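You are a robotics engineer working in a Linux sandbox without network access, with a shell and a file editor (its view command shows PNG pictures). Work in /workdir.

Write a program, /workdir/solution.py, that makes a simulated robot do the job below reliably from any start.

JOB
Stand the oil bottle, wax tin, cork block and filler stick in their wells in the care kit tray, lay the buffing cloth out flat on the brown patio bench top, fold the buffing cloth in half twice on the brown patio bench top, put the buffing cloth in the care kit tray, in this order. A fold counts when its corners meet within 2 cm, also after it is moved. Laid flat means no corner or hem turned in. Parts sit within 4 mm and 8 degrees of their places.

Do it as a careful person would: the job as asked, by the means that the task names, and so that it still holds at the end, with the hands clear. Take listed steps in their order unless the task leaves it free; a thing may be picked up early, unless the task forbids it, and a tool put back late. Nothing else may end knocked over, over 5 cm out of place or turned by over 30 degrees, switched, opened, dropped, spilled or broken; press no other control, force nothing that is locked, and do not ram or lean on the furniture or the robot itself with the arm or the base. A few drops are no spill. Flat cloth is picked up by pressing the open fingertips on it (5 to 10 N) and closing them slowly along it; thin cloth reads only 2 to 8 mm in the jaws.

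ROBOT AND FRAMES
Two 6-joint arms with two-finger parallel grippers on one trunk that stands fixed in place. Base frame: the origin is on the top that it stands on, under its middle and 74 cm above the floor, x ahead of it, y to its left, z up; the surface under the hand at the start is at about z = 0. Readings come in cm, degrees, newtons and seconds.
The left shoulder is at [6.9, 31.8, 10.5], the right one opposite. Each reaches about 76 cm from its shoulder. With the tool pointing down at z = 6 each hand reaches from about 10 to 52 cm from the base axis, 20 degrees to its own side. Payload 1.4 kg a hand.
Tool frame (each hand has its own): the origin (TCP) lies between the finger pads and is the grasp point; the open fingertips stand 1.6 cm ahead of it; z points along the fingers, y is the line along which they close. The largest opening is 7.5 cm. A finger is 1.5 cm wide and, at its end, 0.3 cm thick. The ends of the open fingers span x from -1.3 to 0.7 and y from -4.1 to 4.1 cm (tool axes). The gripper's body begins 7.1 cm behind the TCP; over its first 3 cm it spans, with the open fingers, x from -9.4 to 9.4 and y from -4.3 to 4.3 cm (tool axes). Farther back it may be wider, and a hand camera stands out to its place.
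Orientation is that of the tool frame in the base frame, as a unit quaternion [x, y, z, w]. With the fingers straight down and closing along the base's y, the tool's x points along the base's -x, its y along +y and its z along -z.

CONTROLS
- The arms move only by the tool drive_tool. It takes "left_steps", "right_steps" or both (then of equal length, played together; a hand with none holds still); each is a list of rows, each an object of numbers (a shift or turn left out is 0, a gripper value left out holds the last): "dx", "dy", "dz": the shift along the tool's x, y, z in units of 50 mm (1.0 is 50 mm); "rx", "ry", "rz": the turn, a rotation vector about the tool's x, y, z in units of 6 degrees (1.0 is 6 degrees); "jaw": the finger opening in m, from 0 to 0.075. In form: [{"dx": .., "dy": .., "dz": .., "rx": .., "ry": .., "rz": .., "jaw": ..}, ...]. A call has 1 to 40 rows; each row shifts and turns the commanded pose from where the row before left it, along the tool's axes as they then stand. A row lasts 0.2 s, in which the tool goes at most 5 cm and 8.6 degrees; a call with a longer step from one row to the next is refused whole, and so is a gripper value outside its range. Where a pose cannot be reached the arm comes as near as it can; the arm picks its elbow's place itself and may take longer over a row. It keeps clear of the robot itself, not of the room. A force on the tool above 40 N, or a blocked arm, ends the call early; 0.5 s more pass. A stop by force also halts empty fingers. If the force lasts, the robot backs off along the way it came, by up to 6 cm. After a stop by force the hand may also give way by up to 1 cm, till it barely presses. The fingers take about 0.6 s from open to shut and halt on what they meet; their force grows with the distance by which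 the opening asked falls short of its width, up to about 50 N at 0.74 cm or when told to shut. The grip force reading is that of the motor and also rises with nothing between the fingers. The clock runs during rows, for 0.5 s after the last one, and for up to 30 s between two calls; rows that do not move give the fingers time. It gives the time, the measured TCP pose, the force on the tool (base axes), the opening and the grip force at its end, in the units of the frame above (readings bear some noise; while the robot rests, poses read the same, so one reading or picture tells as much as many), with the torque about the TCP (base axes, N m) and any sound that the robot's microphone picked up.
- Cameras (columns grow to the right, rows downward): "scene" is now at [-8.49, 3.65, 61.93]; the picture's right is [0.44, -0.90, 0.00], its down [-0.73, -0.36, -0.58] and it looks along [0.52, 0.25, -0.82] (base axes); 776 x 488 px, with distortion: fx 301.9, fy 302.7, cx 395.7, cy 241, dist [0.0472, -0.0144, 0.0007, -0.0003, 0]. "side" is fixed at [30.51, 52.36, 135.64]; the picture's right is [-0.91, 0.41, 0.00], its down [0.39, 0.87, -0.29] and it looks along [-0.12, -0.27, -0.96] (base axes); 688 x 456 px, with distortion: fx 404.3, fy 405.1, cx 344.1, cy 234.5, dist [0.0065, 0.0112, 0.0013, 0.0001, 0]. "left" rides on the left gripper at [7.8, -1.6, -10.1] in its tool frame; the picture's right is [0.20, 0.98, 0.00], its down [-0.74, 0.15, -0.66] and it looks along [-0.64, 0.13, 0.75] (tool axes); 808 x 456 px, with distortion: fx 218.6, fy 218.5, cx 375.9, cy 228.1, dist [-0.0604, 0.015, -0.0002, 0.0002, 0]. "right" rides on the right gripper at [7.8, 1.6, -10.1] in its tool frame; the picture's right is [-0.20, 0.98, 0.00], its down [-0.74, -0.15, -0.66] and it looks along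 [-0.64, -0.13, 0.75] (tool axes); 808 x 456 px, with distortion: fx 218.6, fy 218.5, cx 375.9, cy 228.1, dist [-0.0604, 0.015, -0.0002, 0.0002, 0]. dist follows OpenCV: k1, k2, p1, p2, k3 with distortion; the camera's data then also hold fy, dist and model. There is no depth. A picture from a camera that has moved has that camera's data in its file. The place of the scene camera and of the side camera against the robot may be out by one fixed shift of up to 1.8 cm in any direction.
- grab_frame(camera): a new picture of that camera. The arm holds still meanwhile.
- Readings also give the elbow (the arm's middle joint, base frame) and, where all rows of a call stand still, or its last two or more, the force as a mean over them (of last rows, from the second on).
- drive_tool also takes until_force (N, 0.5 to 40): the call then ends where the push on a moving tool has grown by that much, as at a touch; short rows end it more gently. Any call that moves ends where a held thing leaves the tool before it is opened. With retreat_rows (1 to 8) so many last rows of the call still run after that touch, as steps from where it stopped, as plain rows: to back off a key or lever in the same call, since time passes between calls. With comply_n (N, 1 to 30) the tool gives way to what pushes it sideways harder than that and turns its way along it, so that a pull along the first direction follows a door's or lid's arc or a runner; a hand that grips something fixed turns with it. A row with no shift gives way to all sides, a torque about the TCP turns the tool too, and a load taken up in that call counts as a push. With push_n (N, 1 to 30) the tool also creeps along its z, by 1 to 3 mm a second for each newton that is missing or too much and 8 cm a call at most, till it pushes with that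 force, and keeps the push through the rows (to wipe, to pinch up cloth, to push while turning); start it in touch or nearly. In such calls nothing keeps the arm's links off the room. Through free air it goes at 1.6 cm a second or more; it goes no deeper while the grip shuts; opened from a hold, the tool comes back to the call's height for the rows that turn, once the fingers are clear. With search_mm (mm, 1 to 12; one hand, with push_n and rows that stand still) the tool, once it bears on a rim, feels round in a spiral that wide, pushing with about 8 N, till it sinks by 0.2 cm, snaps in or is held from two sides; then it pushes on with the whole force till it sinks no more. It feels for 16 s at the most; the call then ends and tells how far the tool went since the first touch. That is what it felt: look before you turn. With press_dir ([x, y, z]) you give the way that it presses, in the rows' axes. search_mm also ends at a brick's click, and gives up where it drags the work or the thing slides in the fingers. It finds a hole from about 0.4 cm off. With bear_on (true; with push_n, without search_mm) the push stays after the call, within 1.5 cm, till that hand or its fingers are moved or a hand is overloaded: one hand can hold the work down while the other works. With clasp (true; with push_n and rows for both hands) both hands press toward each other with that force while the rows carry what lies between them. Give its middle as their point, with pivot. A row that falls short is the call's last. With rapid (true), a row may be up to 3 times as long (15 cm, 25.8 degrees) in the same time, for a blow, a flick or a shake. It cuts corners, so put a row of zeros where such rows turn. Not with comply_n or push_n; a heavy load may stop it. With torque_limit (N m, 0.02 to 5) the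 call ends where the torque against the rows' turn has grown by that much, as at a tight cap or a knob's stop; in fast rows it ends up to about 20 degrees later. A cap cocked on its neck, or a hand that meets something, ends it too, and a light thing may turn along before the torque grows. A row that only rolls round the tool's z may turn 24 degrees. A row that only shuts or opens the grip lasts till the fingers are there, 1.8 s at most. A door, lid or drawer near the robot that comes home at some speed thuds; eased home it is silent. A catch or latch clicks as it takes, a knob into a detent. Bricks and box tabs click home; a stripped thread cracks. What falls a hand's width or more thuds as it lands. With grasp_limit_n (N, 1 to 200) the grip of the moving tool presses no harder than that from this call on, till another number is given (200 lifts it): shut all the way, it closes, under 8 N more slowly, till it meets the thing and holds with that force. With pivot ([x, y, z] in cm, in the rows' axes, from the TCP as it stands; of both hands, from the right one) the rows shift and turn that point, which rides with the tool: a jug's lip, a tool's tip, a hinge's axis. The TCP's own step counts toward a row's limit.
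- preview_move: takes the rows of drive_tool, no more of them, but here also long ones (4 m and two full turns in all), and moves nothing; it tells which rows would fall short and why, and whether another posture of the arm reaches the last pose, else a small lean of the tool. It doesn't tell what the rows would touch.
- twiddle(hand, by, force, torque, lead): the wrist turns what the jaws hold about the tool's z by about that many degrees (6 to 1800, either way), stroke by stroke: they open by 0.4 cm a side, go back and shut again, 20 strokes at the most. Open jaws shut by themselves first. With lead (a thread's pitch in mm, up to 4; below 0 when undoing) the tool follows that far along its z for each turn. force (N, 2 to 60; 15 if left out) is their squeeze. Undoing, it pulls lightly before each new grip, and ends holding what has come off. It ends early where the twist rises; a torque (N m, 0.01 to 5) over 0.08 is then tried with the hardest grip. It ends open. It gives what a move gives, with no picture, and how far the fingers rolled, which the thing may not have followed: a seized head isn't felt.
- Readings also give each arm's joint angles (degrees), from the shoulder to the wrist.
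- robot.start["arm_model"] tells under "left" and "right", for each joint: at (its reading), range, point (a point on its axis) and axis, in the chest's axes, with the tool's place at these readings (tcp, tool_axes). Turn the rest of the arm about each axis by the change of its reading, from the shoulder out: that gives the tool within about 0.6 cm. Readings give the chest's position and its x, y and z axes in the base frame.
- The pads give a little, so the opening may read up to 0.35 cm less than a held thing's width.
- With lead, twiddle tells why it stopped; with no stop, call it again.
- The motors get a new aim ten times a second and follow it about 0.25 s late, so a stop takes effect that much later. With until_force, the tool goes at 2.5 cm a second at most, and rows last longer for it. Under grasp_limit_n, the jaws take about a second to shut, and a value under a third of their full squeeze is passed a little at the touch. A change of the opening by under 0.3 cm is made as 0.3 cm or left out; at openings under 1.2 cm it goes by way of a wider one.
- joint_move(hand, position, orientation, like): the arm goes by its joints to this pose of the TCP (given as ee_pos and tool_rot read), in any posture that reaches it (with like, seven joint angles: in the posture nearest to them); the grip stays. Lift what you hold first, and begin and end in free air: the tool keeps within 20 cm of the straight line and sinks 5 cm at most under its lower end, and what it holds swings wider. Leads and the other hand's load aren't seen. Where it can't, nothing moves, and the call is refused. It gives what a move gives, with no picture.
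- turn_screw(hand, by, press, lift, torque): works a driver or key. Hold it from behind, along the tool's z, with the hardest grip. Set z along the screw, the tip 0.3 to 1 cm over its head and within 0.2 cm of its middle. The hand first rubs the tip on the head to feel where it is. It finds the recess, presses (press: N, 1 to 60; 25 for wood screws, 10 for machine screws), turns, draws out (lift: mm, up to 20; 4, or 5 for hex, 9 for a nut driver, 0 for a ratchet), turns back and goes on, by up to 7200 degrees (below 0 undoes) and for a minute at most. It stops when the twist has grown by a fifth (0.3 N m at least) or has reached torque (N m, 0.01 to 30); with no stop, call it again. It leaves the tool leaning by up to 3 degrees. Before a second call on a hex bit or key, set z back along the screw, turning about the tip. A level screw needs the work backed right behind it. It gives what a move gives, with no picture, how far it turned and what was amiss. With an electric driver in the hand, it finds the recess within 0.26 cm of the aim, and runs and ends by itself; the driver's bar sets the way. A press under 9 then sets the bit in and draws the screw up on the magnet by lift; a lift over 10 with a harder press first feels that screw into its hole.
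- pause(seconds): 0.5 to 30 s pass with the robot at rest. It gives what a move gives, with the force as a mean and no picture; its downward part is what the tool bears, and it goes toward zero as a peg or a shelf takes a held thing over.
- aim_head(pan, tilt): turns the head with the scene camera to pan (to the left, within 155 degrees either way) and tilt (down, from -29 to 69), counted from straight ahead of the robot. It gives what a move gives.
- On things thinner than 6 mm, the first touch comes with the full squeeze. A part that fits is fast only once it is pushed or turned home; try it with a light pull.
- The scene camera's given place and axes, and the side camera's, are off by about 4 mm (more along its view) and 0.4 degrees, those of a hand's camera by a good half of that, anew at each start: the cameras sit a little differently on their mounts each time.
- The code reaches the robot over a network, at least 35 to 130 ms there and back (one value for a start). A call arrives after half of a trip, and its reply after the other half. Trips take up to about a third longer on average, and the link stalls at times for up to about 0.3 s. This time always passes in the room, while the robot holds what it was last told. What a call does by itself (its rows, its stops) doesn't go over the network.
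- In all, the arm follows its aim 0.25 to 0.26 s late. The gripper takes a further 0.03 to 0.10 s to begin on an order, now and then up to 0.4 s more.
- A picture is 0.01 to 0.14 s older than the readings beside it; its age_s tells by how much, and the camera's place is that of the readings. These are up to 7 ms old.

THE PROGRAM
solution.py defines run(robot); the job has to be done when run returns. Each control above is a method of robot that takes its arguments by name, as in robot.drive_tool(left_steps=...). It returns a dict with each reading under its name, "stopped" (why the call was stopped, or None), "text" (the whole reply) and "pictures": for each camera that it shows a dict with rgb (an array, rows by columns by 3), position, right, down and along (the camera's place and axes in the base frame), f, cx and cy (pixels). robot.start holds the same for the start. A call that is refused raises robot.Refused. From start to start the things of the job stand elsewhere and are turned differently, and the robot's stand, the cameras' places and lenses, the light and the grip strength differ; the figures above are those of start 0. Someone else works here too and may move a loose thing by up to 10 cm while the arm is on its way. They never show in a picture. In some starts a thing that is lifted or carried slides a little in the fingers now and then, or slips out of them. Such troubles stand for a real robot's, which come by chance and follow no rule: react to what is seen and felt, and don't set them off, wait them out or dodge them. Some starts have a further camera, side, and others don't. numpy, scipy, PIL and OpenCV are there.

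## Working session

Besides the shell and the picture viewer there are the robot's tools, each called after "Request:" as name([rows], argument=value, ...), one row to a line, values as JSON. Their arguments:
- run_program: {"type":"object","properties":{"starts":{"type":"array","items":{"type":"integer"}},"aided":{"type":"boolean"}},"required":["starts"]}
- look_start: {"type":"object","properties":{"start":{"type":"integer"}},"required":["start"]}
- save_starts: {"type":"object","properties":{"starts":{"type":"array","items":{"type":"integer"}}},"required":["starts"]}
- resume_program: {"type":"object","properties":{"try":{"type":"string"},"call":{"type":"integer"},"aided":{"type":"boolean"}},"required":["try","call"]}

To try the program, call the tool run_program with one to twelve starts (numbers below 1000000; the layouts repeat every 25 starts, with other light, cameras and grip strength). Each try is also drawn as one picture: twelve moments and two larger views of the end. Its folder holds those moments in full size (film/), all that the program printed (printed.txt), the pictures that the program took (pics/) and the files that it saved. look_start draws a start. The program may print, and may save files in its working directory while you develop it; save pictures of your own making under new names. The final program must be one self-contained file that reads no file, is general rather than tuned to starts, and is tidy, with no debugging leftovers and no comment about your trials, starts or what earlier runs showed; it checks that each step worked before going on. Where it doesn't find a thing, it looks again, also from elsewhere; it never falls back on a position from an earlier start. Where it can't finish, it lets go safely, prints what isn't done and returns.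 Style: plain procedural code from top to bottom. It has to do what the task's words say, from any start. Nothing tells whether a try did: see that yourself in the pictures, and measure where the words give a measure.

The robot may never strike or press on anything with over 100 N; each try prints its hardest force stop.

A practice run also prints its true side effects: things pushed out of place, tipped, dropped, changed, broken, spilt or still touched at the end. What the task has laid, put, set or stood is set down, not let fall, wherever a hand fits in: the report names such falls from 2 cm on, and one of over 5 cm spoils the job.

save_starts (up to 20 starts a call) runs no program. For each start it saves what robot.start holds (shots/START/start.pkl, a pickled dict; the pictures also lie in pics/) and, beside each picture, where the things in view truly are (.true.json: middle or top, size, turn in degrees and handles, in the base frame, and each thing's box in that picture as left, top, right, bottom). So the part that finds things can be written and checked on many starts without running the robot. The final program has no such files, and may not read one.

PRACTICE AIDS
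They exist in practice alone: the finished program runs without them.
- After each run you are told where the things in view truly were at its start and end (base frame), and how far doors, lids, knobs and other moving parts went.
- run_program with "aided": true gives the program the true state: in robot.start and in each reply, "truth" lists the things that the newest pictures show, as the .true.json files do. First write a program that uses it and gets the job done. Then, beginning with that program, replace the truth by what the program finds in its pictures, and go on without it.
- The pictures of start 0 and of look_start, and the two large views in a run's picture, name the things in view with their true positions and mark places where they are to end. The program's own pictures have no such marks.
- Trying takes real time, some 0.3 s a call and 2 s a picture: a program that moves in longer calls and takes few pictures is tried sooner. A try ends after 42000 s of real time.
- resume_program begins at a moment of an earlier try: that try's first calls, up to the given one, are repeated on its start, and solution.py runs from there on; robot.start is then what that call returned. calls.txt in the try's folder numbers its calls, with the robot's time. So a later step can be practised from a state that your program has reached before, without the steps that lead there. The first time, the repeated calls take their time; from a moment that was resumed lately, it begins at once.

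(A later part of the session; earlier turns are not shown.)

```bash
cd /workdir; wc -l dev/src/*; ls runs | tail -20
```

```text
    65 dev/src/00_head.py
   247 dev/src/10_geometry.py
    83 dev/src/20_hand.py
   157 dev/src/30_tray.py
   260 dev/src/40_motion.py
   115 dev/src/50_looking.py
   172 dev/src/60_part_sight.py
    91 dev/src/62_parts.py
   214 dev/src/64_stand.py
   135 dev/src/70_cloth.py
   156 dev/src/72_pinch.py
   170 dev/src/74_flatten.py
   219 dev/src/76_fold.py
    19 dev/src/90_run.py
  2103 total
115_start130
115_start131
115_start132
115_start133
115_start134
115_start135
115_start136
116_start130
117_start137
117_start138
117_start139
117_start140
117_start141
117_start142
117_start143
117_start144
117_start145
117_start146
117_start147
117_start148
```

```bash
cd /workdir; cat dev/src/70_cloth.py dev/src/72_pinch.py
```

```text
# --------------------------------------------------------------------------- seeing the cloth


def yellowness(view):
    """Near 1 on the cloth, near 0 on wood and on white."""
    r, g, b = cv2.split(smooth(view, 0.7))
    return np.clip(((g - b) / (g + b + 12) - 0.2) / 0.24, 0, 1) * np.clip((g / (r + 3) - 0.56) / 0.08, 0, 1)


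def cloth_hue(view):
    """Like yellowness, but for close views, in which the cloth turns pale where it is seen at a slant."""
    r, g, b = cv2.split(smooth(view, 0.7))
    hue, sure = (g - b) / (np.abs(r - b) + 6), yellowness(view) > 0.9
    return np.clip(1 + (hue - (np.median(hue[sure]) if sure.any() else 0.7)) / 0.24, 0, 1) * (g - b > 0.14 * (g + b))


def cloth_shape(job, view, z=0.2, cell=0.2):
    """The largest yellow patch, the tin aside, mapped on the level z, or None. Its outline runs anticlockwise."""
    tin = PARTS[1]
    hide_part(view, tin, seat_pose(job, tin))
    ground = grid_points((-25, 75), (-75, 100), cell, z)
    mask = sample(yellowness(view) * ~view.hidden, project(view, ground)) > 0.5
    mask = cv2.morphologyEx(mask.astype(np.uint8), cv2.MORPH_OPEN, np.ones((3, 3)))
    mask = cv2.morphologyEx(mask, cv2.MORPH_CLOSE, np.ones((5, 5)))
    contour = max(cv2.findContours(mask, cv2.RETR_EXTERNAL, cv2.CHAIN_APPROX_NONE)[0], key=cv2.contourArea, default=None)
    if contour is None or cv2.contourArea(contour) * cell ** 2 < 40:
        return None
    mask = cv2.drawContours(np.zeros_like(mask), [contour], 0, 1, -1)
    points = ground[mask > 0][:, :2]
    return SimpleNamespace(outline=ground[contour[:, 0, 1], contour[:, 0, 0], :2], points=points, middle=points.mean(0),
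                           cover=len(points) * (cell / CLOTH_SIDE) ** 2, cell=cell, origin=ground[0, 0, :2], level=z,
                           depth=cv2.distanceTransform(mask, cv2.DIST_L2, 5) * cell)


def depth_in(shape, points):
    """How far points lie inside the shape's outline."""
    return sample(shape.depth, ((points - shape.origin) / shape.cell)[..., ::-1])


def see_cloth(job):
    """Get the arms out of the way and look for the cloth: on the bench first, then to the sides."""
    park(job)
    shape = cloth_shape(job, look_towards(job, (36, -18)))
    if shape and shape.middle[1] < 25:
        return shape
    travel(job, {"left": rest_pose(job, "left", 0)})
    for place in ((10, 60), (30, 40), (30, -45)):
        shape = cloth_shape(job, look_towards(job, place))
        if shape:
            return shape
    raise Trouble("the cloth isn't in sight")


def hem_pixels(view, yellow, points, normals, reach):
    """Which of these points of an outline have the cloth's edge within reach along their normals, and the edge's pixels."""
    pixels = project(view, points[:, None] + np.linspace(-reach, reach, 41)[:, None] * normals[:, None])
    inside = sample(yellow, pixels) > 0.5
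    found = visible(view, pixels).all(1) & inside[:, :2].all(1) & ~inside[:, -2:].any(1)
    return found, project(view, points + ((inside.mean(1) - 0.5) * 2 * reach)[:, None] * normals)[found]


def aim_by_cloth(job, hand, shape):
    """Correct where the fingertips are reckoned to be, by the cloth's outline in the hand's picture."""
    job.errors[hand][6:9] -= job.aim[hand]
    job.aim[hand] = np.zeros(3)
    view, tip = look(job, hand), tip_of(tool(job, hand))
    reckoned, yellow, change = view.pose, cloth_hue(view), np.zeros(6)
    along = np.roll(shape.outline, -4, 0) - np.roll(shape.outline, 4, 0)
    normals = np.c_[along[:, 1], -along[:, 0], np.zeros(len(along))] / (np.linalg.norm(along, axis=1)[:, None] + 1e-9)
    points = np.c_[shape.outline, np.full(len(along), shape.level)]
    near = np.flatnonzero(np.linalg.norm(points - tip, axis=1) < 27)[::4]
    for reach in (2.4, 1.4, 1.0):
        found, pixels = hem_pixels(view, yellow, points[near], normals[near], reach)
        if found.sum() < 8:
            return
        seen, facing = points[near[found]], normals[near[found]]

        def misfit(change):
            view.pose = nudge(reckoned, change)
            off = ((on_plane(view, pixels, shape.level) - seen) * facing).sum(1)
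            return np.r_[off / (0.15 + np.linalg.norm(seen - tip, axis=1) / 70), change / (0.5, 0.5, 0.2, 0.3, 0.3, 0.5)]

        change = least_squares(misfit, change, loss="soft_l1", max_nfev=15).x
        view.pose = nudge(reckoned, change)
    job.aim[hand] = at_height(compose(view.pose, compose(invert(reckoned), (tip, np.eye(3))))[0] - tip, 0)
    job.errors[hand][6:9] += job.aim[hand]
    job.trace("aim", hand, job.aim[hand], change[2:], found.sum(), round(np.median(np.abs(misfit(change))), 1))


def cloth_reach(job, hand, line):
    """How far the cloth reaches to the left and to the right of a line through the fingertips, by the hand's camera."""
    view, frame = look(job, hand), (at_height(tip_of(tool(job, hand)), 0.2), rot_z(line))
    band, yellow = grid_points((0, 4), (8, 23), 0.1) * (1 if hand == "left" else -1, 1, 1), cloth_hue(view)
    inside = [sample(yellow, project(view, place_points(frame, band * (1, side, 1)))) > 0.5 for side in (1, -1)]
    return [8 + 0.1 * np.median(np.cumprod(rows | np.roll(rows, -6, 1) & (np.arange(rows.shape[1]) < 140), 1).sum(1)) for rows in inside]


def sharp_corners(outline, most=125):
    """Indices of the points where an outline turns a corner of at most so many degrees."""
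    ahead, behind = np.roll(outline, -18, 0) - outline, np.roll(outline, 18, 0) - outline
    angles = np.degrees(np.arctan2(ahead[:, 0] * behind[:, 1] - ahead[:, 1] * behind[:, 0], (ahead * behind).sum(1))) % 360
    angles += np.arange(len(angles)) * 1e-6
    least = np.min([np.roll(angles, shift) for shift in range(-15, 16)], axis=0)
    return np.flatnonzero((angles == least) & (angles < most))


def stretches(outline, corners, first, way):
    """Stretches of an outline from one of its corners, one way round: where each ends, how far it bows, and if at a corner."""
    order = (first + way * np.arange(len(outline) // 2)) % len(outline)
    points = outline[order] - outline[first]
    lengths = np.linalg.norm(points, axis=1) + 1e-9
    inward = way * np.tril(points[:, None, 0] * points[:, 1] - points[:, None, 1] * points[:, 0]) / lengths[:, None]
    bows = np.maximum(-inward, inward / 2).max(1)
    ends = {*np.flatnonzero(np.isin(order, corners)), *(np.argmax(lengths > length) for length in (21, 24.5, 28, 31.5))}
    return [(outline[order[end]], bows[end], order[end] in corners) for end in ends if 19 < lengths[end] < CLOTH_SIDE + 3]


def four_sides(shape):
    """The quadrilateral that fits a shape: its corners, anticlockwise from the far left, the sides that follow them,
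    and how much cloth is missing at each corner."""
    centre, size, angle = cv2.minAreaRect(shape.outline.astype(np.float32))
    corners = cv2.boxPoints((centre, size, angle)).astype(float)
    turn = wrap(angle, 90)
    corners = corners[np.argsort([(heading(corner - centre) - turn) % 360 for corner in corners])]
    for band in (4.0, 2.0, 1.2):
        lines = []
        for a, b in zip(corners, np.roll(corners, -1, 0)):
            along, out = (shape.outline - a) @ unit(b - a) / norm(b - a), (shape.outline - a) @ direction(heading(b - a) - 90)
            points = shape.outline[(np.abs(along - 0.5) < 0.42) & (np.abs(out) < band)]
            dx, dy, x, y = cv2.fitLine(np.r_[points, [a, b]].astype(np.float32), cv2.DIST_L1, 0, 0.01, 0.01).ravel()
            lines.append((-dy, dx, dy * x - dx * y))
        crossings = np.cross(np.roll(lines, 1, 0), lines)
        corners = crossings[:, :2] / crossings[:, 2:]
    gaps = np.linalg.norm(shape.points - corners[:, None], axis=-1).min(1)
    return SimpleNamespace(corners=corners, sides=np.linalg.norm(np.roll(corners, -1, 0) - corners, axis=1), gaps=gaps)
# --------------------------------------------------------------------------- pinching the cloth


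def pinch_pose(job, hand, point, yaw, room=1.2):
    """The most upright clear pose with level fingertips on a point and the tool turned to a heading, or None."""
    level = float(ground_level(job, at_height(point, 0)))
    for pitch in sorted(range(-36, 41, 4), key=lambda pitch: abs(pitch - 1)):
        poses = [tip_pose(at_height(point, level + z), attitude(yaw, pitch)) for z in (0, 4)]
        if all(joints_for(job, hand, pose, 6) is not None for pose in poses) and clearance(job, hand, poses, 5).min() > room:
            return poses[0]
    return None


def pinch_near(job, hand, shape, target, yaw, margin, skews):
    """The cost and pose of the best pinch near a point of the outline, with both fingertips well on the cloth.

    skews gives the cost of each turn of the tool away from the heading yaw.
    """
    points = shape.points[np.linalg.norm(shape.points - target, axis=1) < 8]
    options = []
    for skew, cost in skews.items():
        across = direction(yaw + skew + 90) * PINCH_OPENING / 2
        fits = np.min([depth_in(shape, points + side * across) for side in (-1, 0, 1)], axis=0) > margin
        if fits.any():
            point = points[np.argmin(np.linalg.norm(points - target, axis=1) + 100 * ~fits)]
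            pose = pinch_pose(job, hand, point, yaw + skew)
            if pose:
                failures = sum(norm(point - spot) < 2.5 for spot in job.failed_spots)
                options.append((cost + norm(point - target) + 5 * (1 + pose[1][2, 2]) + 4 * failures, pose))
    return min(options, key=lambda option: option[0], default=(math.inf, None))


def yaw_of(pose):
    return wrap(heading(pose[1][:, 1]) - 90)


def press(job, spots, forces, heights=(1.2, 0.7, 0.3, 0.1), shares=(0.2, 0.5, 0.8, 1)):
    """Bring the fingertips down at these poses and bear down with growing shares of these forces."""
    follow(job, {hand: [must_reach(job, hand, above(pose, z)) for z in (*heights, *[0.1] * len(shares))] for hand, pose in spots.items()},
           forces={hand: np.r_[np.zeros(len(heights)), shares] * forces[hand] for hand in spots})


def shut_along(job, spots, forces, opening, pressed=True):
    """Close the pressed fingertips slowly to an opening; should a call be stopped, press again and go on."""
    for _ in range(8):
        try:
            if not pressed:
                press(job, spots, forces, (), (0.6, 1))
            steps = 1 + int(max(width(job, hand) - opening for hand in spots) / 0.45)
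            return set_jaws(job, {hand: np.linspace(width(job, hand), opening, steps + 1)[1:] if opening else [0] * 3
                                  for hand in spots}, grasp_limit_n=200)
        except Trouble:
            pressed = False


def pinch(job, spots, forces):
    """Press the open fingertips on the cloth at these poses and close them along it, easing off for the last squeeze."""
    press(job, spots, forces)
    shut_along(job, spots, forces, 1.3)
    shut_along(job, spots, dict.fromkeys(spots, 4.0), 0, False)


def holds_cloth(job, hand):
    return 0.185 < width(job, hand) < 3


def let_go(job, hands, opening=PINCH_OPENING, rise=6.0):
    """Open the fingers and lift them off the cloth."""
    set_jaws(job, {hand: [opening] for hand in hands})
    carry(job, {hand: [tip_of(tool(job, hand)) + rise * UP] for hand in hands}, step=2)


def stroke(job, spots, shifts, jaws=None, force=3.0, rise=6.0):
    """Press the fingertips lightly on the cloth at these poses and slide them along the bench."""
    paths = {}
    for hand, pose in spots.items():
        poses = [pose] + [nearest_pose(job, hand, tip_of(pose) + at_height(share * shifts[hand], 0.1), pose[1], job.q[hand])
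                          for share in np.linspace(0.2, 1, 5)]
        last = np.argmin(np.r_[clearance(job, hand, poses[1:], PINCH_OPENING + 0.5), 0] > 0.9)
        paths[hand] = [must_reach(job, hand, poses[min(k, last)]) for k in range(1, 6)]
    follow(job, paths, jaws, dict.fromkeys(paths, [force] * 5))
    carry(job, {hand: [tip_of(tool(job, hand)) + rise * UP] for hand in spots}, step=2)


def hover(job, shape, spots, opening):
    """Take the hands over poses on the cloth, and let their cameras correct their aim by its shape, if that is given."""
    travel(job, {hand: above(pose, 4) for hand, pose in spots.items()}, dict.fromkeys(spots, opening))
    if shape:
        note(job, job.robot.pause(seconds=0.5))
        for hand in spots:
            aim_by_cloth(job, hand, shape)


def take(job, shape, spots, aim=True):
    """Pinch the cloth at these poses; a hand that comes up empty tries again a little further in."""
    job.failed_spots += [tip_of(pose)[:2] for pose in spots.values()]
    hover(job, shape if aim else None, spots, PINCH_OPENING)
    for attempt in range(1, 4):
        come_to(job, {hand: above(pose, 1.6) for hand, pose in spots.items()})
        pinch(job, spots, dict.fromkeys(spots, 7.0))
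        spots = {hand: (pose[0] + at_height(0.6 * unit(shape.middle - tip_of(pose)[:2]), 0), pose[1])
                 for hand, pose in spots.items() if not holds_cloth(job, hand)}
        if not spots:
            return
        let_go(job, spots, PINCH_OPENING + 0.4 * attempt, 3.5)
    raise Trouble("the fingers don't get hold of the cloth")


def landing_pose(job, hand, point, yaw):
    """A clear pose with level fingertips on a point, turned from this heading by as little as the arm needs."""
    for turn in sorted(range(-112, 113, 8), key=abs):
        pose = pinch_pose(job, hand, point, yaw + turn, 1.5)
        if pose:
            return pose
    raise Trouble(f"the {hand} hand can't get down at {np.round(point, 1)}")


def lay_start(landing, way, height, swing=0.0):
    """Where the fingertips wait before they lay the cloth along a way that ends at the landing pose."""
    return tip_of(landing) + at_height(swing * unit(way) - way, height + swing / 4)


def draw_down(job, landings, way, height, swing=0.0):
    """Draw the hanging cloth down along the bench; a swing back first makes its lower edge land further behind."""
    shares, levels = np.array([(0, 0.11, 0.4, 0.69, 0.89, 0.99, 1), (1, 0.91, 0.74, 0.54, 0.3, 0.1, 0)])
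    curve = np.c_[np.outer(shares - 1, way), np.maximum(levels * height, 1.5)]
    lengths = np.r_[0, np.cumsum(np.linalg.norm(np.diff(curve, axis=0), axis=1))]
    marks = np.r_[np.arange(0 if swing else 2, lengths[-1] - 4, 3.9), lengths[-1] - np.array([3.5, 1.6, 0.5, 0])]
    offsets = [at_height(share * swing * unit(way) - way, height + swing / 4) for share in (0.62, 0.24) if swing]
    offsets += list(np.array([np.interp(marks, lengths, values) for values in curve.T]).T)
    paths = {}
    for hand, landing in landings.items():
        start, paths[hand] = tool(job, hand), [job.q[hand]]
        for offset, share in zip(offsets, np.clip((np.arange(len(offsets)) - 1) / (len(offsets) - 4), 0, 1)):
            pose = nearest_pose(job, hand, tip_of(landing) + offset, blend(start, landing, share)[1], paths[hand][-1])
            paths[hand].append(must_reach(job, hand, pose))
    follow(job, {hand: path[1:] for hand, path in paths.items()})


def put_cloth_down(job):
    """After a mishap, lower what the hands may still hold, beside the tray or where they are, and get them clear."""
    for _ in range(4):
        tips = {hand: tip_of(tool(job, hand)) for hand in HANDS}
        high = {hand: tip for hand, tip in tips.items() if width(job, hand) < 3 and tip[2] > 6}
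        try:
            if high:
                middle = np.mean(list(high.values()), axis=0)
                shift = at_height((36, -20) if len(high) == 2 or "right" in high else (30, left_lane(job) - 8), middle[2]) - middle
                shift *= middle[1] < 40
                carry(job, {hand: [tip + shift, at_height(tip + shift, 4)] for hand, tip in high.items()},
                      {hand: attitude(bearing(hand, tip + shift), 20) for hand, tip in high.items()})
            low = [hand for hand in HANDS if width(job, hand) < 3 or tip_of(tool(job, hand))[2] < 3]
            return let_go(job, low) if low else None
        except Trouble:
            pass
    set_jaws(job, {hand: [PINCH_OPENING] for hand in HANDS})
```

```bash
cd /workdir; cat dev/src/74_flatten.py
```

```text
# --------------------------------------------------------------------------- laying the cloth out


def left_lane(job):
    """The y along which the left hand works beside the tray."""
    return min(place_points(job.tray, box_corners((-16.5, 16.5), (-12.8, 12.8), (0,)))[:, 1].min() - 6, -3.0)


def hem_place(job, hand, outward, apart):
    """Where a hand ends up that lays the cloth outward, as far as the left arm reaches, or inward."""
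    lane = left_lane(job)
    far = ARM_BASE["left"][0] + math.sqrt(56.5 ** 2 - min(45.0, ARM_BASE["left"][1] - lane) ** 2)
    return np.array([far if outward else 21.5, lane - apart * (hand == "right")])


def round_base(hand, radius, angle, z):
    return at_height(ARM_BASE[hand][:2] + radius * direction(angle), z)


def draw_out(job, shape):
    """Lift the cloth by an outlying tip and draw it out along the bench; gives the way that its tail points."""
    options = []
    for tip, hand in itertools.product(shape.outline[sharp_corners(shape.outline, 150)], HANDS):
        yaw = bearing(hand, tip) + wrap(heading(tip - shape.middle) - bearing(hand, tip), 180)
        cost, pose = pinch_near(job, hand, shape, tip, yaw, 1.6, {skew: abs(skew) / 30 for skew in range(-75, 76, 25)})
        options.append((cost - norm(tip - shape.middle) + 4 * (hand == "left"), hand, pose))
    _, hand, pose = min(options, key=lambda option: option[0], default=(0, None, None))
    if not pose:
        raise Trouble("the cloth is out of reach")
    take(job, shape, {hand: pose}, aim=False)
    head = np.array((20, -22) if hand == "left" else (24, -36))
    way, landing = head - (53, left_lane(job) - 1), landing_pose(job, hand, head, bearing(hand, head))
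    start, finish = bearing(hand, pose[0]), lay_start(landing, way, 47)
    carry(job, {hand: [at_height(tip_of(pose), 20), round_base(hand, 29, start, 55)]}, {hand: attitude(start, 20)}, 3.5)
    arc = [easy_pose(job, hand, round_base(hand, 28, angle, 56), pitch=60) for angle in np.linspace(start, bearing(hand, finish), 4)[1:]]
    follow(job, joint_paths(job, {hand: arc}))
    carry(job, {hand: [finish]}, {hand: landing[1]})
    note(job, job.robot.pause(seconds=2))
    draw_down(job, {hand: landing}, way, 47)
    let_go(job, [hand])
    return -unit(way)


def skew_costs(job, hand, outward):
    """The drawback of each turn of the jaws against the hem: askew they hold badly, and one that the arm
    can't keep till the end twists the corner."""
    skews = np.arange(-105 if hand == "left" else -45, 106, 15)
    kept = np.array([skew for skew in skews if pinch_pose(job, hand, hem_place(job, hand, outward, 31), skew, 1.5)] + [360])
    return {skew: 1.2 * abs(math.sin(math.radians(2 * skew))) + abs(skew) / 150 + np.abs(kept - skew).min() / 14 for skew in skews}


def plan_lay(job, shape, ends, skews):
    """How the left and the right hand take the cloth at two points of its outline and which way they lay it, or None."""
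    yaw = wrap(heading(ends[0] - ends[1]) - 90)
    outward = (shape.middle - ends[0]) @ direction(yaw) < 0
    if abs(yaw) > 120:
        return None
    costs, poses = zip(*(pinch_near(job, hand, shape, end, yaw, 1.2, skews[hand, outward]) for hand, end in zip(HANDS, ends)))
    if not all(poses) or any(arm_gap(job, {hand: must_reach(job, hand, raised(job, hand, pose, height))
                                           for hand, pose in zip(HANDS, poses)}) < 3 for height in (0, 13)):
        return None
    return SimpleNamespace(cost=sum(costs) + (not outward), spots=dict(zip(HANDS, poses)), yaw=yaw, outward=outward, ends=ends)


def choose_hold(job, shape, trail):
    """The plan to lift the cloth by a corner that has trailed, and as much of a hem beside it as lies open; or None."""
    edge, holds, best = shape.outline, [], (-math.inf, None)
    corners = sharp_corners(edge, 135)
    skews = {key: skew_costs(job, *key) for key in itertools.product(HANDS, (True, False))}
    for first, way in itertools.product(corners, (1, -1)):
        lag = (edge[corners] @ trail).max() - edge[first] @ trail
        for end, bow, at_corner in stretches(edge, corners, first, way):
            length = norm(end - edge[first])
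            merit = min(length, CLOTH_SIDE) - 1.2 * max(0, lag - 2) - 2.5 * max(0, bow - 0.9 - 0.04 * length) + 5 * (at_corner and length > 31)
            holds += [(merit + 4 * (length < 31), (edge[first], end)), (merit, (end, edge[first]))]
    for merit, ends in sorted(holds, key=lambda hold: -hold[0]):
        plan = plan_lay(job, shape, ends, skews) if merit - 6 > max(best[0], -5) else None
        if plan and merit - plan.cost > best[0]:
            best = merit - plan.cost, plan
    job.trace("hold", round(best[0], 1))
    return best[1]


def hands_apart(job):
    return norm(tip_of(tool(job, "left")) - tip_of(tool(job, "right")))


def stretch(job):
    """Draw the right hand away till the taut cloth holds it back; gives the distance between the hands."""
    tip, apart = tip_of(tool(job, "right")), hands_apart(job)
    for extra in np.arange(1.5, 1.25 * CLOTH_SIDE - apart, 1.5):
        carry(job, {"right": [tip - (0, extra, 0)]})
        if apart + extra - hands_apart(job) > 1.3:
            break
    return hands_apart(job)


def lay_out(job, shape, plan):
    """Lift the cloth with both hands, stretch it and draw it down on the bench; gives the way that its tail points."""
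    def landings(apart):
        return {hand: landing_pose(job, hand, hem_place(job, hand, plan.outward, apart), yaw_of(plan.spots[hand]) - plan.yaw) for hand in HANDS}

    take(job, shape, plan.spots)
    way = np.array([(24 if plan.outward else 61) - hem_place(job, "left", plan.outward, 0)[0], 0]) * -1
    height, swing = (33, 11) if plan.outward else (35.5, 0)
    spots, routes = landings(max(hands_apart(job) - 1, 17)), {}
    carry(job, {hand: [at_height(tip_of(tool(job, hand)), 13)] for hand in HANDS})
    for hand in HANDS:
        first, last = tip_of(tool(job, hand)), lay_start(spots[hand], way, height, swing)
        routes[hand] = [at_height((first + last) / 2, 27), last]
    carry(job, routes, {hand: spots[hand][1] for hand in HANDS})
    spots = landings(stretch(job) - 0.3)
    job.trace("apart", round(hands_apart(job), 1), [(round(wrap(yaw_of(plan.spots[h]) - plan.yaw)), round(yaw_of(spots[h]))) for h in HANDS])
    draw_down(job, spots, way, height, swing)
    press(job, spots, dict.fromkeys(HANDS, 3.0), (0.8, 0.3))
    # The inner fingers stay put while the outer ones spread the corners.
    spread = {hand: spots[hand][1][:2, 1] * np.clip(spots[hand][1][:2, 1] @ (2 * np.sign(way[0]), side), -2.4, 2.4)
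              for hand, side in zip(HANDS, (1.2, -2.4))}
    stroke(job, spots, spread, dict.fromkeys(HANDS, np.linspace(1.3, PINCH_OPENING + 0.5, 5)))
    return -unit(way)


def smooth_out(job, shape, quad):
    """Stroke the cloth outward over each corner, which also lays a bent one down, while the other hand holds the opposite one."""
    for corners in (quad.corners[[1, 3]], quad.corners[[0, 2]]):
        ways = {hand: unit(corner - corners.mean(0)) for hand, corner in zip(HANDS, corners)}
        spots = {hand: landing_pose(job, hand, corner - 5.5 * ways[hand], bearing(hand, corner)) for hand, corner in zip(HANDS, corners)}
        hover(job, shape if corners[0, 0] < corners[1, 0] else None, spots, 1.3)
        for stroking, holding in (HANDS, HANDS[::-1]):
            press(job, spots, {stroking: 2.0, holding: 7.0})
            stroke(job, {stroking: spots[stroking]}, {stroking: 5.8 * ways[stroking]}, force=2.0, rise=2.5)
            glide(job, {stroking: [above(spots[stroking], 2.5)], holding: [above(spots[holding], 2.5)]})


def lay_flat(job):
    """Lift and lay the cloth, each time by corners that trailed the time before, till it is seen to lie flat.

    When that brings no gain, a hem or corner is tucked under: then the cloth is turned round, or turned over.
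    """
    trail, smoothed, best, stalls = np.zeros(2), 0, 0.0, 0
    for _ in range(18):
        try:
            shape = see_cloth(job)
            job.hook("flat", shape)
            best, stalls = (shape.cover, 0) if shape.cover > best + 0.03 else (best, stalls + 1)
            quad = four_sides(shape) if shape.cover > 0.87 else None
            if quad and (quad.sides.min() < 32 or abs(wrap(heading(quad.corners[0] - quad.corners[1]))) > 15):
                quad = None
            if quad and smoothed and quad.gaps.max() < 1.0 and shape.cover > 0.92 and quad.sides.min() > 33.3:
                return shape
            if quad and smoothed < 2 and quad.gaps.max() < 4:
                smoothed += 1
                smooth_out(job, shape, quad)
                continue
            turn_over, smoothed = bool(quad) and quad.gaps.max() >= 1.0, 0
            if stalls >= 3 and 0.55 < shape.cover < 0.87 and best < 0.87:
                trail, best = np.zeros(2), 0.0
                job.trace("turn round")
                slide(job, shape.middle, np.array([37.0, -22.0]), -80, {"left": 9 * direction(130), "right": -9 * direction(130)}, 0, 5.0)
                continue
            plan = choose_hold(job, shape, np.array([1.0, 0.0]) if turn_over else trail) if shape.middle[1] < 25 else None
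            if plan:
                plan.outward &= not turn_over
                job.trace("lay", np.array(plan.ends).round().tolist(), round(plan.yaw), plan.outward, "OVER" * int(turn_over))
            trail = lay_out(job, shape, plan) if plan else draw_out(job, shape)
            job.failed_spots = []
        except Trouble as trouble:
            job.trace("TROUBLE", trouble)
            put_cloth_down(job)
    raise Trouble("the cloth doesn't come to lie flat")
```

```bash
cd /workdir; cat dev/src/76_fold.py dev/src/90_run.py
```

```text
# --------------------------------------------------------------------------- folding and stowing the cloth


def facing_side(shape, angle):
    """The middle of a four-sided shape's side that faces most nearly a heading, that of the side opposite, and
    the heading which the first one faces."""
    corners = four_sides(shape).corners
    middles = (corners + np.roll(corners, -1, 0)) / 2
    side = np.argmax([unit(middles[k] - middles[k - 2]) @ direction(angle) for k in range(4)])
    return middles[side], middles[side - 2], heading(middles[side] - middles[side - 2])


def centre_on(job, shape, spots, line):
    """Hover over poses on a line across the cloth; gives them shifted to where it reaches equally far on both sides."""
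    hover(job, shape, spots, RIDGE_OPENING)
    centred = {}
    for hand, (position, axes) in spots.items():
        left, right = cloth_reach(job, hand, line)
        across = at_height(direction(line + 90), 0)
        shift = (tip_of(tool(job, hand)) - tip_of(spots[hand])) @ across + (left - right) / 2
        job.trace("  centre", hand, round(left, 1), round(right, 1), round(shift, 1))
        centred[hand] = position + across * shift * (abs(shift) < 1.2 and abs(left + right - CLOTH_SIDE) < 2), axes
    return centred


def raise_ridge(job, spots, force, thickness):
    """Pinch up the cloth at these poses, where each hand has to come to hold that thickness."""
    come_to(job, {hand: above(pose, 1.6) for hand, pose in spots.items()})
    pinch(job, spots, dict.fromkeys(spots, force))
    if min(width(job, hand) for hand in spots) < thickness:
        raise Trouble("the fingers don't get hold of the cloth's middle")


def check_halves(job, spots, line):
    """Lift the pinched line a little; the cloth has to slope down from it equally far on both sides."""
    carry(job, {hand: [at_height(tip_of(pose), 7)] for hand, pose in spots.items()}, step=2)
    note(job, job.robot.pause(seconds=0.5))
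    reach = np.array([cloth_reach(job, hand, line) for hand in HANDS])
    job.trace("  tent", reach.round(1).tolist())
    job.hook("tent")
    if np.abs(reach[:, 0] - reach[:, 1]).max() > 1.9:
        raise Trouble("the cloth isn't held by its middle")


def drape(job, spots, line, lane, lean):
    """Lift the cloth by the line between two pinches till its halves hang together, and draw it down towards the robot."""
    check_halves(job, spots, line)
    first, apart = tip_of(spots["left"])[:2], norm((tip_of(spots["left"]) - tip_of(spots["right"]))[:2])

    def move(stops):
        routes = {hand: [] for hand in HANDS}
        for (point, z, share), hand in itertools.product(stops, HANDS):
            angle = line + share * (-89 - line)
            tip = at_height(point + (hand == "right") * (apart + 0.3 + 0.7 * share) * direction(angle), z)
            axes = rot(at_height(share * lean * direction(angle), 0)) @ rot_z(angle - line) @ spots[hand][1]
            routes[hand].append(nearest_pose(job, hand, tip, axes, job.q[hand]))
        follow(job, joint_paths(job, routes, 2), apart=-1.5)

    start = np.array([52.0, lane])
    move([(first + way * (start - first), z, share) for way, z, share in (
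        (0, 11, 0.2), (0.1, 15, 0.5), (0.3, 19, 0.8), (0.7, 19, 1), (1, 19.5, 1), (1, 17.5, 1))])
    note(job, job.robot.pause(seconds=1))
    job.hook("hang")
    move([(start - (way, 0), z, 1) for way, z in ((2, 15.6), (8, 15), (15, 13), (21, 10), (25, 5.5))])
    set_jaws(job, dict.fromkeys(HANDS, [PINCH_OPENING]))
    carry(job, {hand: [tip_of(tool(job, hand)) + (0, side, 5), tip_of(tool(job, hand)) + (3, 4 * side, 9)]
                for hand, side in zip(HANDS, (1, -1))}, step=2)


def see_fold(job, length, breadth):
    """Look at the folded cloth, which has to be a rectangle of about that size."""
    shape = see_cloth(job)
    job.hook("fold", shape)
    quad = four_sides(shape)
    if np.abs(np.sort(quad.sides) - (breadth, breadth, length, length)).max() > 2.2 or quad.gaps.max() > 2.5:
        raise Trouble("the fold has come out askew")
    return shape


def fold_once(job, shape):
    """Fold the flat cloth by the middles of its side hems; the fold ends up towards the robot."""
    left, right, angle = facing_side(shape, 90)
    line = angle - 180
    spots = {"left": pinch_pose(job, "left", left + 1.6 * direction(line), line),
             "right": pinch_pose(job, "right", right - 1.6 * direction(line), angle)}
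    if not all(spots.values()):
        slide(job, shape.middle, shape.middle - (0, 3), 0, {"right": 14 * direction(line)}, 7.5, 5.0)
        raise Trouble("the cloth is out of reach")
    spots = centre_on(job, shape, spots, line)
    # Bearing down draws the far-stretched left arm back a little.
    spots["left"] = nudge(spots["left"], (0.45, 0, 0, 0, 0, 0))
    raise_ridge(job, spots, 7.0, 0.185)
    drape(job, spots, line, left_lane(job), 30)
    return see_fold(job, CLOTH_SIDE, FOLDED_SIDE)


def slide(job, start, goal, turn, touches, opening, force):
    """Press fingertips on the cloth at these offsets from a point, and slide that to a goal with a turn.

    The hands draw apart a little on the way, which keeps the cloth taut.
    """
    def pose(hand, yaw, pitch, share, z=0.1):
        point = start + share * (goal - start) + rot_z(share * turn)[:2, :2] @ touches[hand] * (1 + 0.12 * share ** 0.7)
        axes = attitude(yaw + (share - 0.5) * turn)
        return nearest_pose(job, hand, at_height(point, z), rot(-pitch * rot_z(bearing(hand, point))[:, 1]) @ axes)

    def options(hand):
        for offset, pitch in itertools.product(range(-60, 61, 30), (0, 20)):
            yaw = bearing(hand, tip_of(pose(hand, 0, 0, 0.5))) + offset
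            poses = [pose(hand, yaw, pitch, share) for share in (0, 0.5, 1)]
            twist = max(abs(wrap(yaw_of(p) - yaw - share * turn)) for p, share in zip(poses, (-0.5, 0, 0.5)))
            merit = min(3, clearance(job, hand, poses, opening + 1).min()) - twist / 8 - pitch / 60 - abs(offset) / 600
            yield SimpleNamespace(hand=hand, merit=merit, stance=(hand, yaw, pitch), joints=[must_reach(job, hand, p) for p in poses])

    def merit(choice):
        return sum(option.merit for option in choice) + min(
            4, *(arm_gap(job, {**job.q, **{option.hand: option.joints[k] for option in choice}}) for k in range(3)))

    stances = {option.hand: option.stance for option in max(itertools.product(*map(options, touches)), key=merit)}
    shares = eased(max(3, norm(goal - start) + 0.22 * abs(turn)) / 1.5 + 1)
    travel(job, {hand: pose(*stance, 0, 3.5) for hand, stance in stances.items()}, dict.fromkeys(stances, opening))
    press(job, {hand: pose(*stance, 0) for hand, stance in stances.items()}, dict.fromkeys(stances, force))
    follow(job, {hand: [must_reach(job, hand, pose(*stance, share)) for share in shares] for hand, stance in stances.items()},
           forces=dict.fromkeys(stances, [force] * len(shares)))
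    carry(job, {hand: [tip_of(tool(job, hand)) + 6 * UP] for hand in stances}, step=2)


def fold_again(job, shape):
    """Turn the halved cloth till both hands can get at its middle, and fold it there.

    The left hand lifts the first fold a little, which raises a ridge through both layers for the right hand.
    """
    fold, hems, angle = facing_side(shape, 180)
    for _ in range(3):
        if abs(wrap(angle - 115)) < 7:
            break
        slide(job, (fold + hems) / 2, np.array([37.0, -21.0]), 1.05 * wrap(115 - angle),
              {hand: 3 * direction(angle) + 12 * direction(angle + side) for hand, side in zip(HANDS, (-90, 90))}, 0, 5.0)
        shape = see_fold(job, CLOTH_SIDE, FOLDED_SIDE)
        fold, hems, angle = facing_side(shape, 125)
    line = wrap(angle - 180)
    # The finger on the side that ends up underneath bears harder, so that the layers don't slip there.
    spots = centre_on(job, shape, {
        "left": tip_pose(at_height(fold + 1.1 * direction(line), 0), attitude(line, 30)),
        "right": tip_pose(at_height(hems - 1.9 * direction(line), 0), rot(at_height(-5 * direction(line), 0)) @ attitude(line, -12))}, line)
    raise_ridge(job, {"left": spots["left"]}, 10.0, 0.185)
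    come_to(job, {"left": above(spots["left"], 2.5)})
    raise_ridge(job, {"right": spots["right"]}, 11.0, 0.3)
    job.hook("shut")
    drape(job, spots, line, -13.0, 40)
    return see_fold(job, FOLDED_SIDE, FOLDED_SIDE)


def fold_cloth(job):
    """Lay the cloth flat and fold it twice; a fold that goes wrong is begun again from the flat cloth."""
    for _ in range(2):
        shape = lay_flat(job)
        try:
            return fold_again(job, fold_once(job, shape))
        except Trouble as trouble:
            job.trace("TROUBLE", trouble)
            problem = trouble
            put_cloth_down(job)
    raise Trouble(problem)


def pinch_fold(job, hand, point, angle):
    """Pinch a fold that faces a heading: one finger stays put on the cloth while the other scoops the fold up."""
    def pose(opening, z=0.1):
        tip = point - (3.2 - opening / 2) * direction(angle)
        return nearest_pose(job, hand, at_height(tip, z + ground_level(job, at_height(tip, 0))), attitude(angle - 90))

    travel(job, {hand: pose(RIDGE_OPENING, 4)}, {hand: RIDGE_OPENING})
    come_to(job, {hand: pose(RIDGE_OPENING, 1.6)})
    press(job, {hand: pose(RIDGE_OPENING, 0)}, {hand: 7.0})
    for _ in range(6):
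        openings = np.linspace(width(job, hand), 1.3, 2 + int(max(0, width(job, hand) - 1.3) / 0.45))[1:]
        try:
            follow(job, {hand: [must_reach(job, hand, pose(opening)) for opening in openings]}, {hand: openings}, {hand: [7.0] * len(openings)})
            break
        except Trouble:
            pass
    shut_along(job, {hand: pose(0.6, 0)}, {hand: 5.0}, 0, False)
    if not holds_cloth(job, hand):
        raise Trouble("the fingers don't get hold of the folded cloth")


def stow(job, shape):
    """Turn the folded cloth's last fold towards the tray, and draw it by that fold over the wall into the bay."""
    angle, problem = 180.0, "it doesn't stay in the bay"
    for _ in range(8):
        try:
            if shape is None:
                park(job)
                view = look_towards(job, job.tray[0] - (0, 10, 0))
                view.hidden = cv2.dilate(yellowness(view), np.ones((7, 7))) > 0.5
                follow_tray(job, view)
                shape = cloth_shape(job, view, 1.0) or see_cloth(job)
                job.hook("stow", shape)
            bay = compose(job.tray, (at_height(BAY_CENTRE, 0), np.eye(3)))
            if np.all(np.abs(place_points(invert(bay), np.c_[shape.outline, np.zeros(len(shape.outline))])[:, :2]) < np.add(BAY_HALF, 0.3)):
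                return
            fold, hems, angle = facing_side(shape, angle)
            x, y, _ = place_points(invert(bay), at_height(fold, 0))
            wall, shape = -TRAY_HALF[1], None
            turn = wrap(heading(bay[1][:, 1]) - angle)
            if y < wall and (abs(turn) > 15 or abs(x) > 4 or y > wall - 2.5):
                slide(job, (fold + hems) / 2, place_points(bay, (0, wall - 13, 0))[:2], 1.12 * turn, {"right": np.zeros(2)}, 7.5, 6.0)
                angle += turn
                continue
            pinch_fold(job, "left", fold, angle)
            route = [(x, y - 2, 3.5)] + [(0, along, 7) for along in (wall - 1, wall + 8, 5) if along > y] + [(0, 8, 3)]
            carry(job, {"left": place_points(bay, route)}, {"left": bay[1] @ DOWN}, 2)
            let_go(job, ["left"], 3.5)
        except Trouble as trouble:
            job.trace("TROUBLE", trouble)
            problem, shape = trouble, None
            let_go(job, [hand for hand in HANDS if tip_of(tool(job, hand))[2] < 10] or ["left"], 3.5)
    raise Trouble(problem)
# --------------------------------------------------------------------------- the job


def run(robot):
    job = begin(robot)
    undone = [f"stand the {part.name} in its well" for part in PARTS] + ["lay out and fold the cloth", "put the cloth in the tray"]
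    try:
        rise_clear(job)
        calibrate(job)
        for part in PARTS:
            stand_in_well(job, part)
            undone.pop(0)
        shape = fold_cloth(job)
        undone.pop(0)
        stow(job, shape)
        undone.pop(0)
        park(job)
    except Trouble as trouble:
        print(f"Stopped: {trouble}. Not done: {'; '.join(undone)}.")
```

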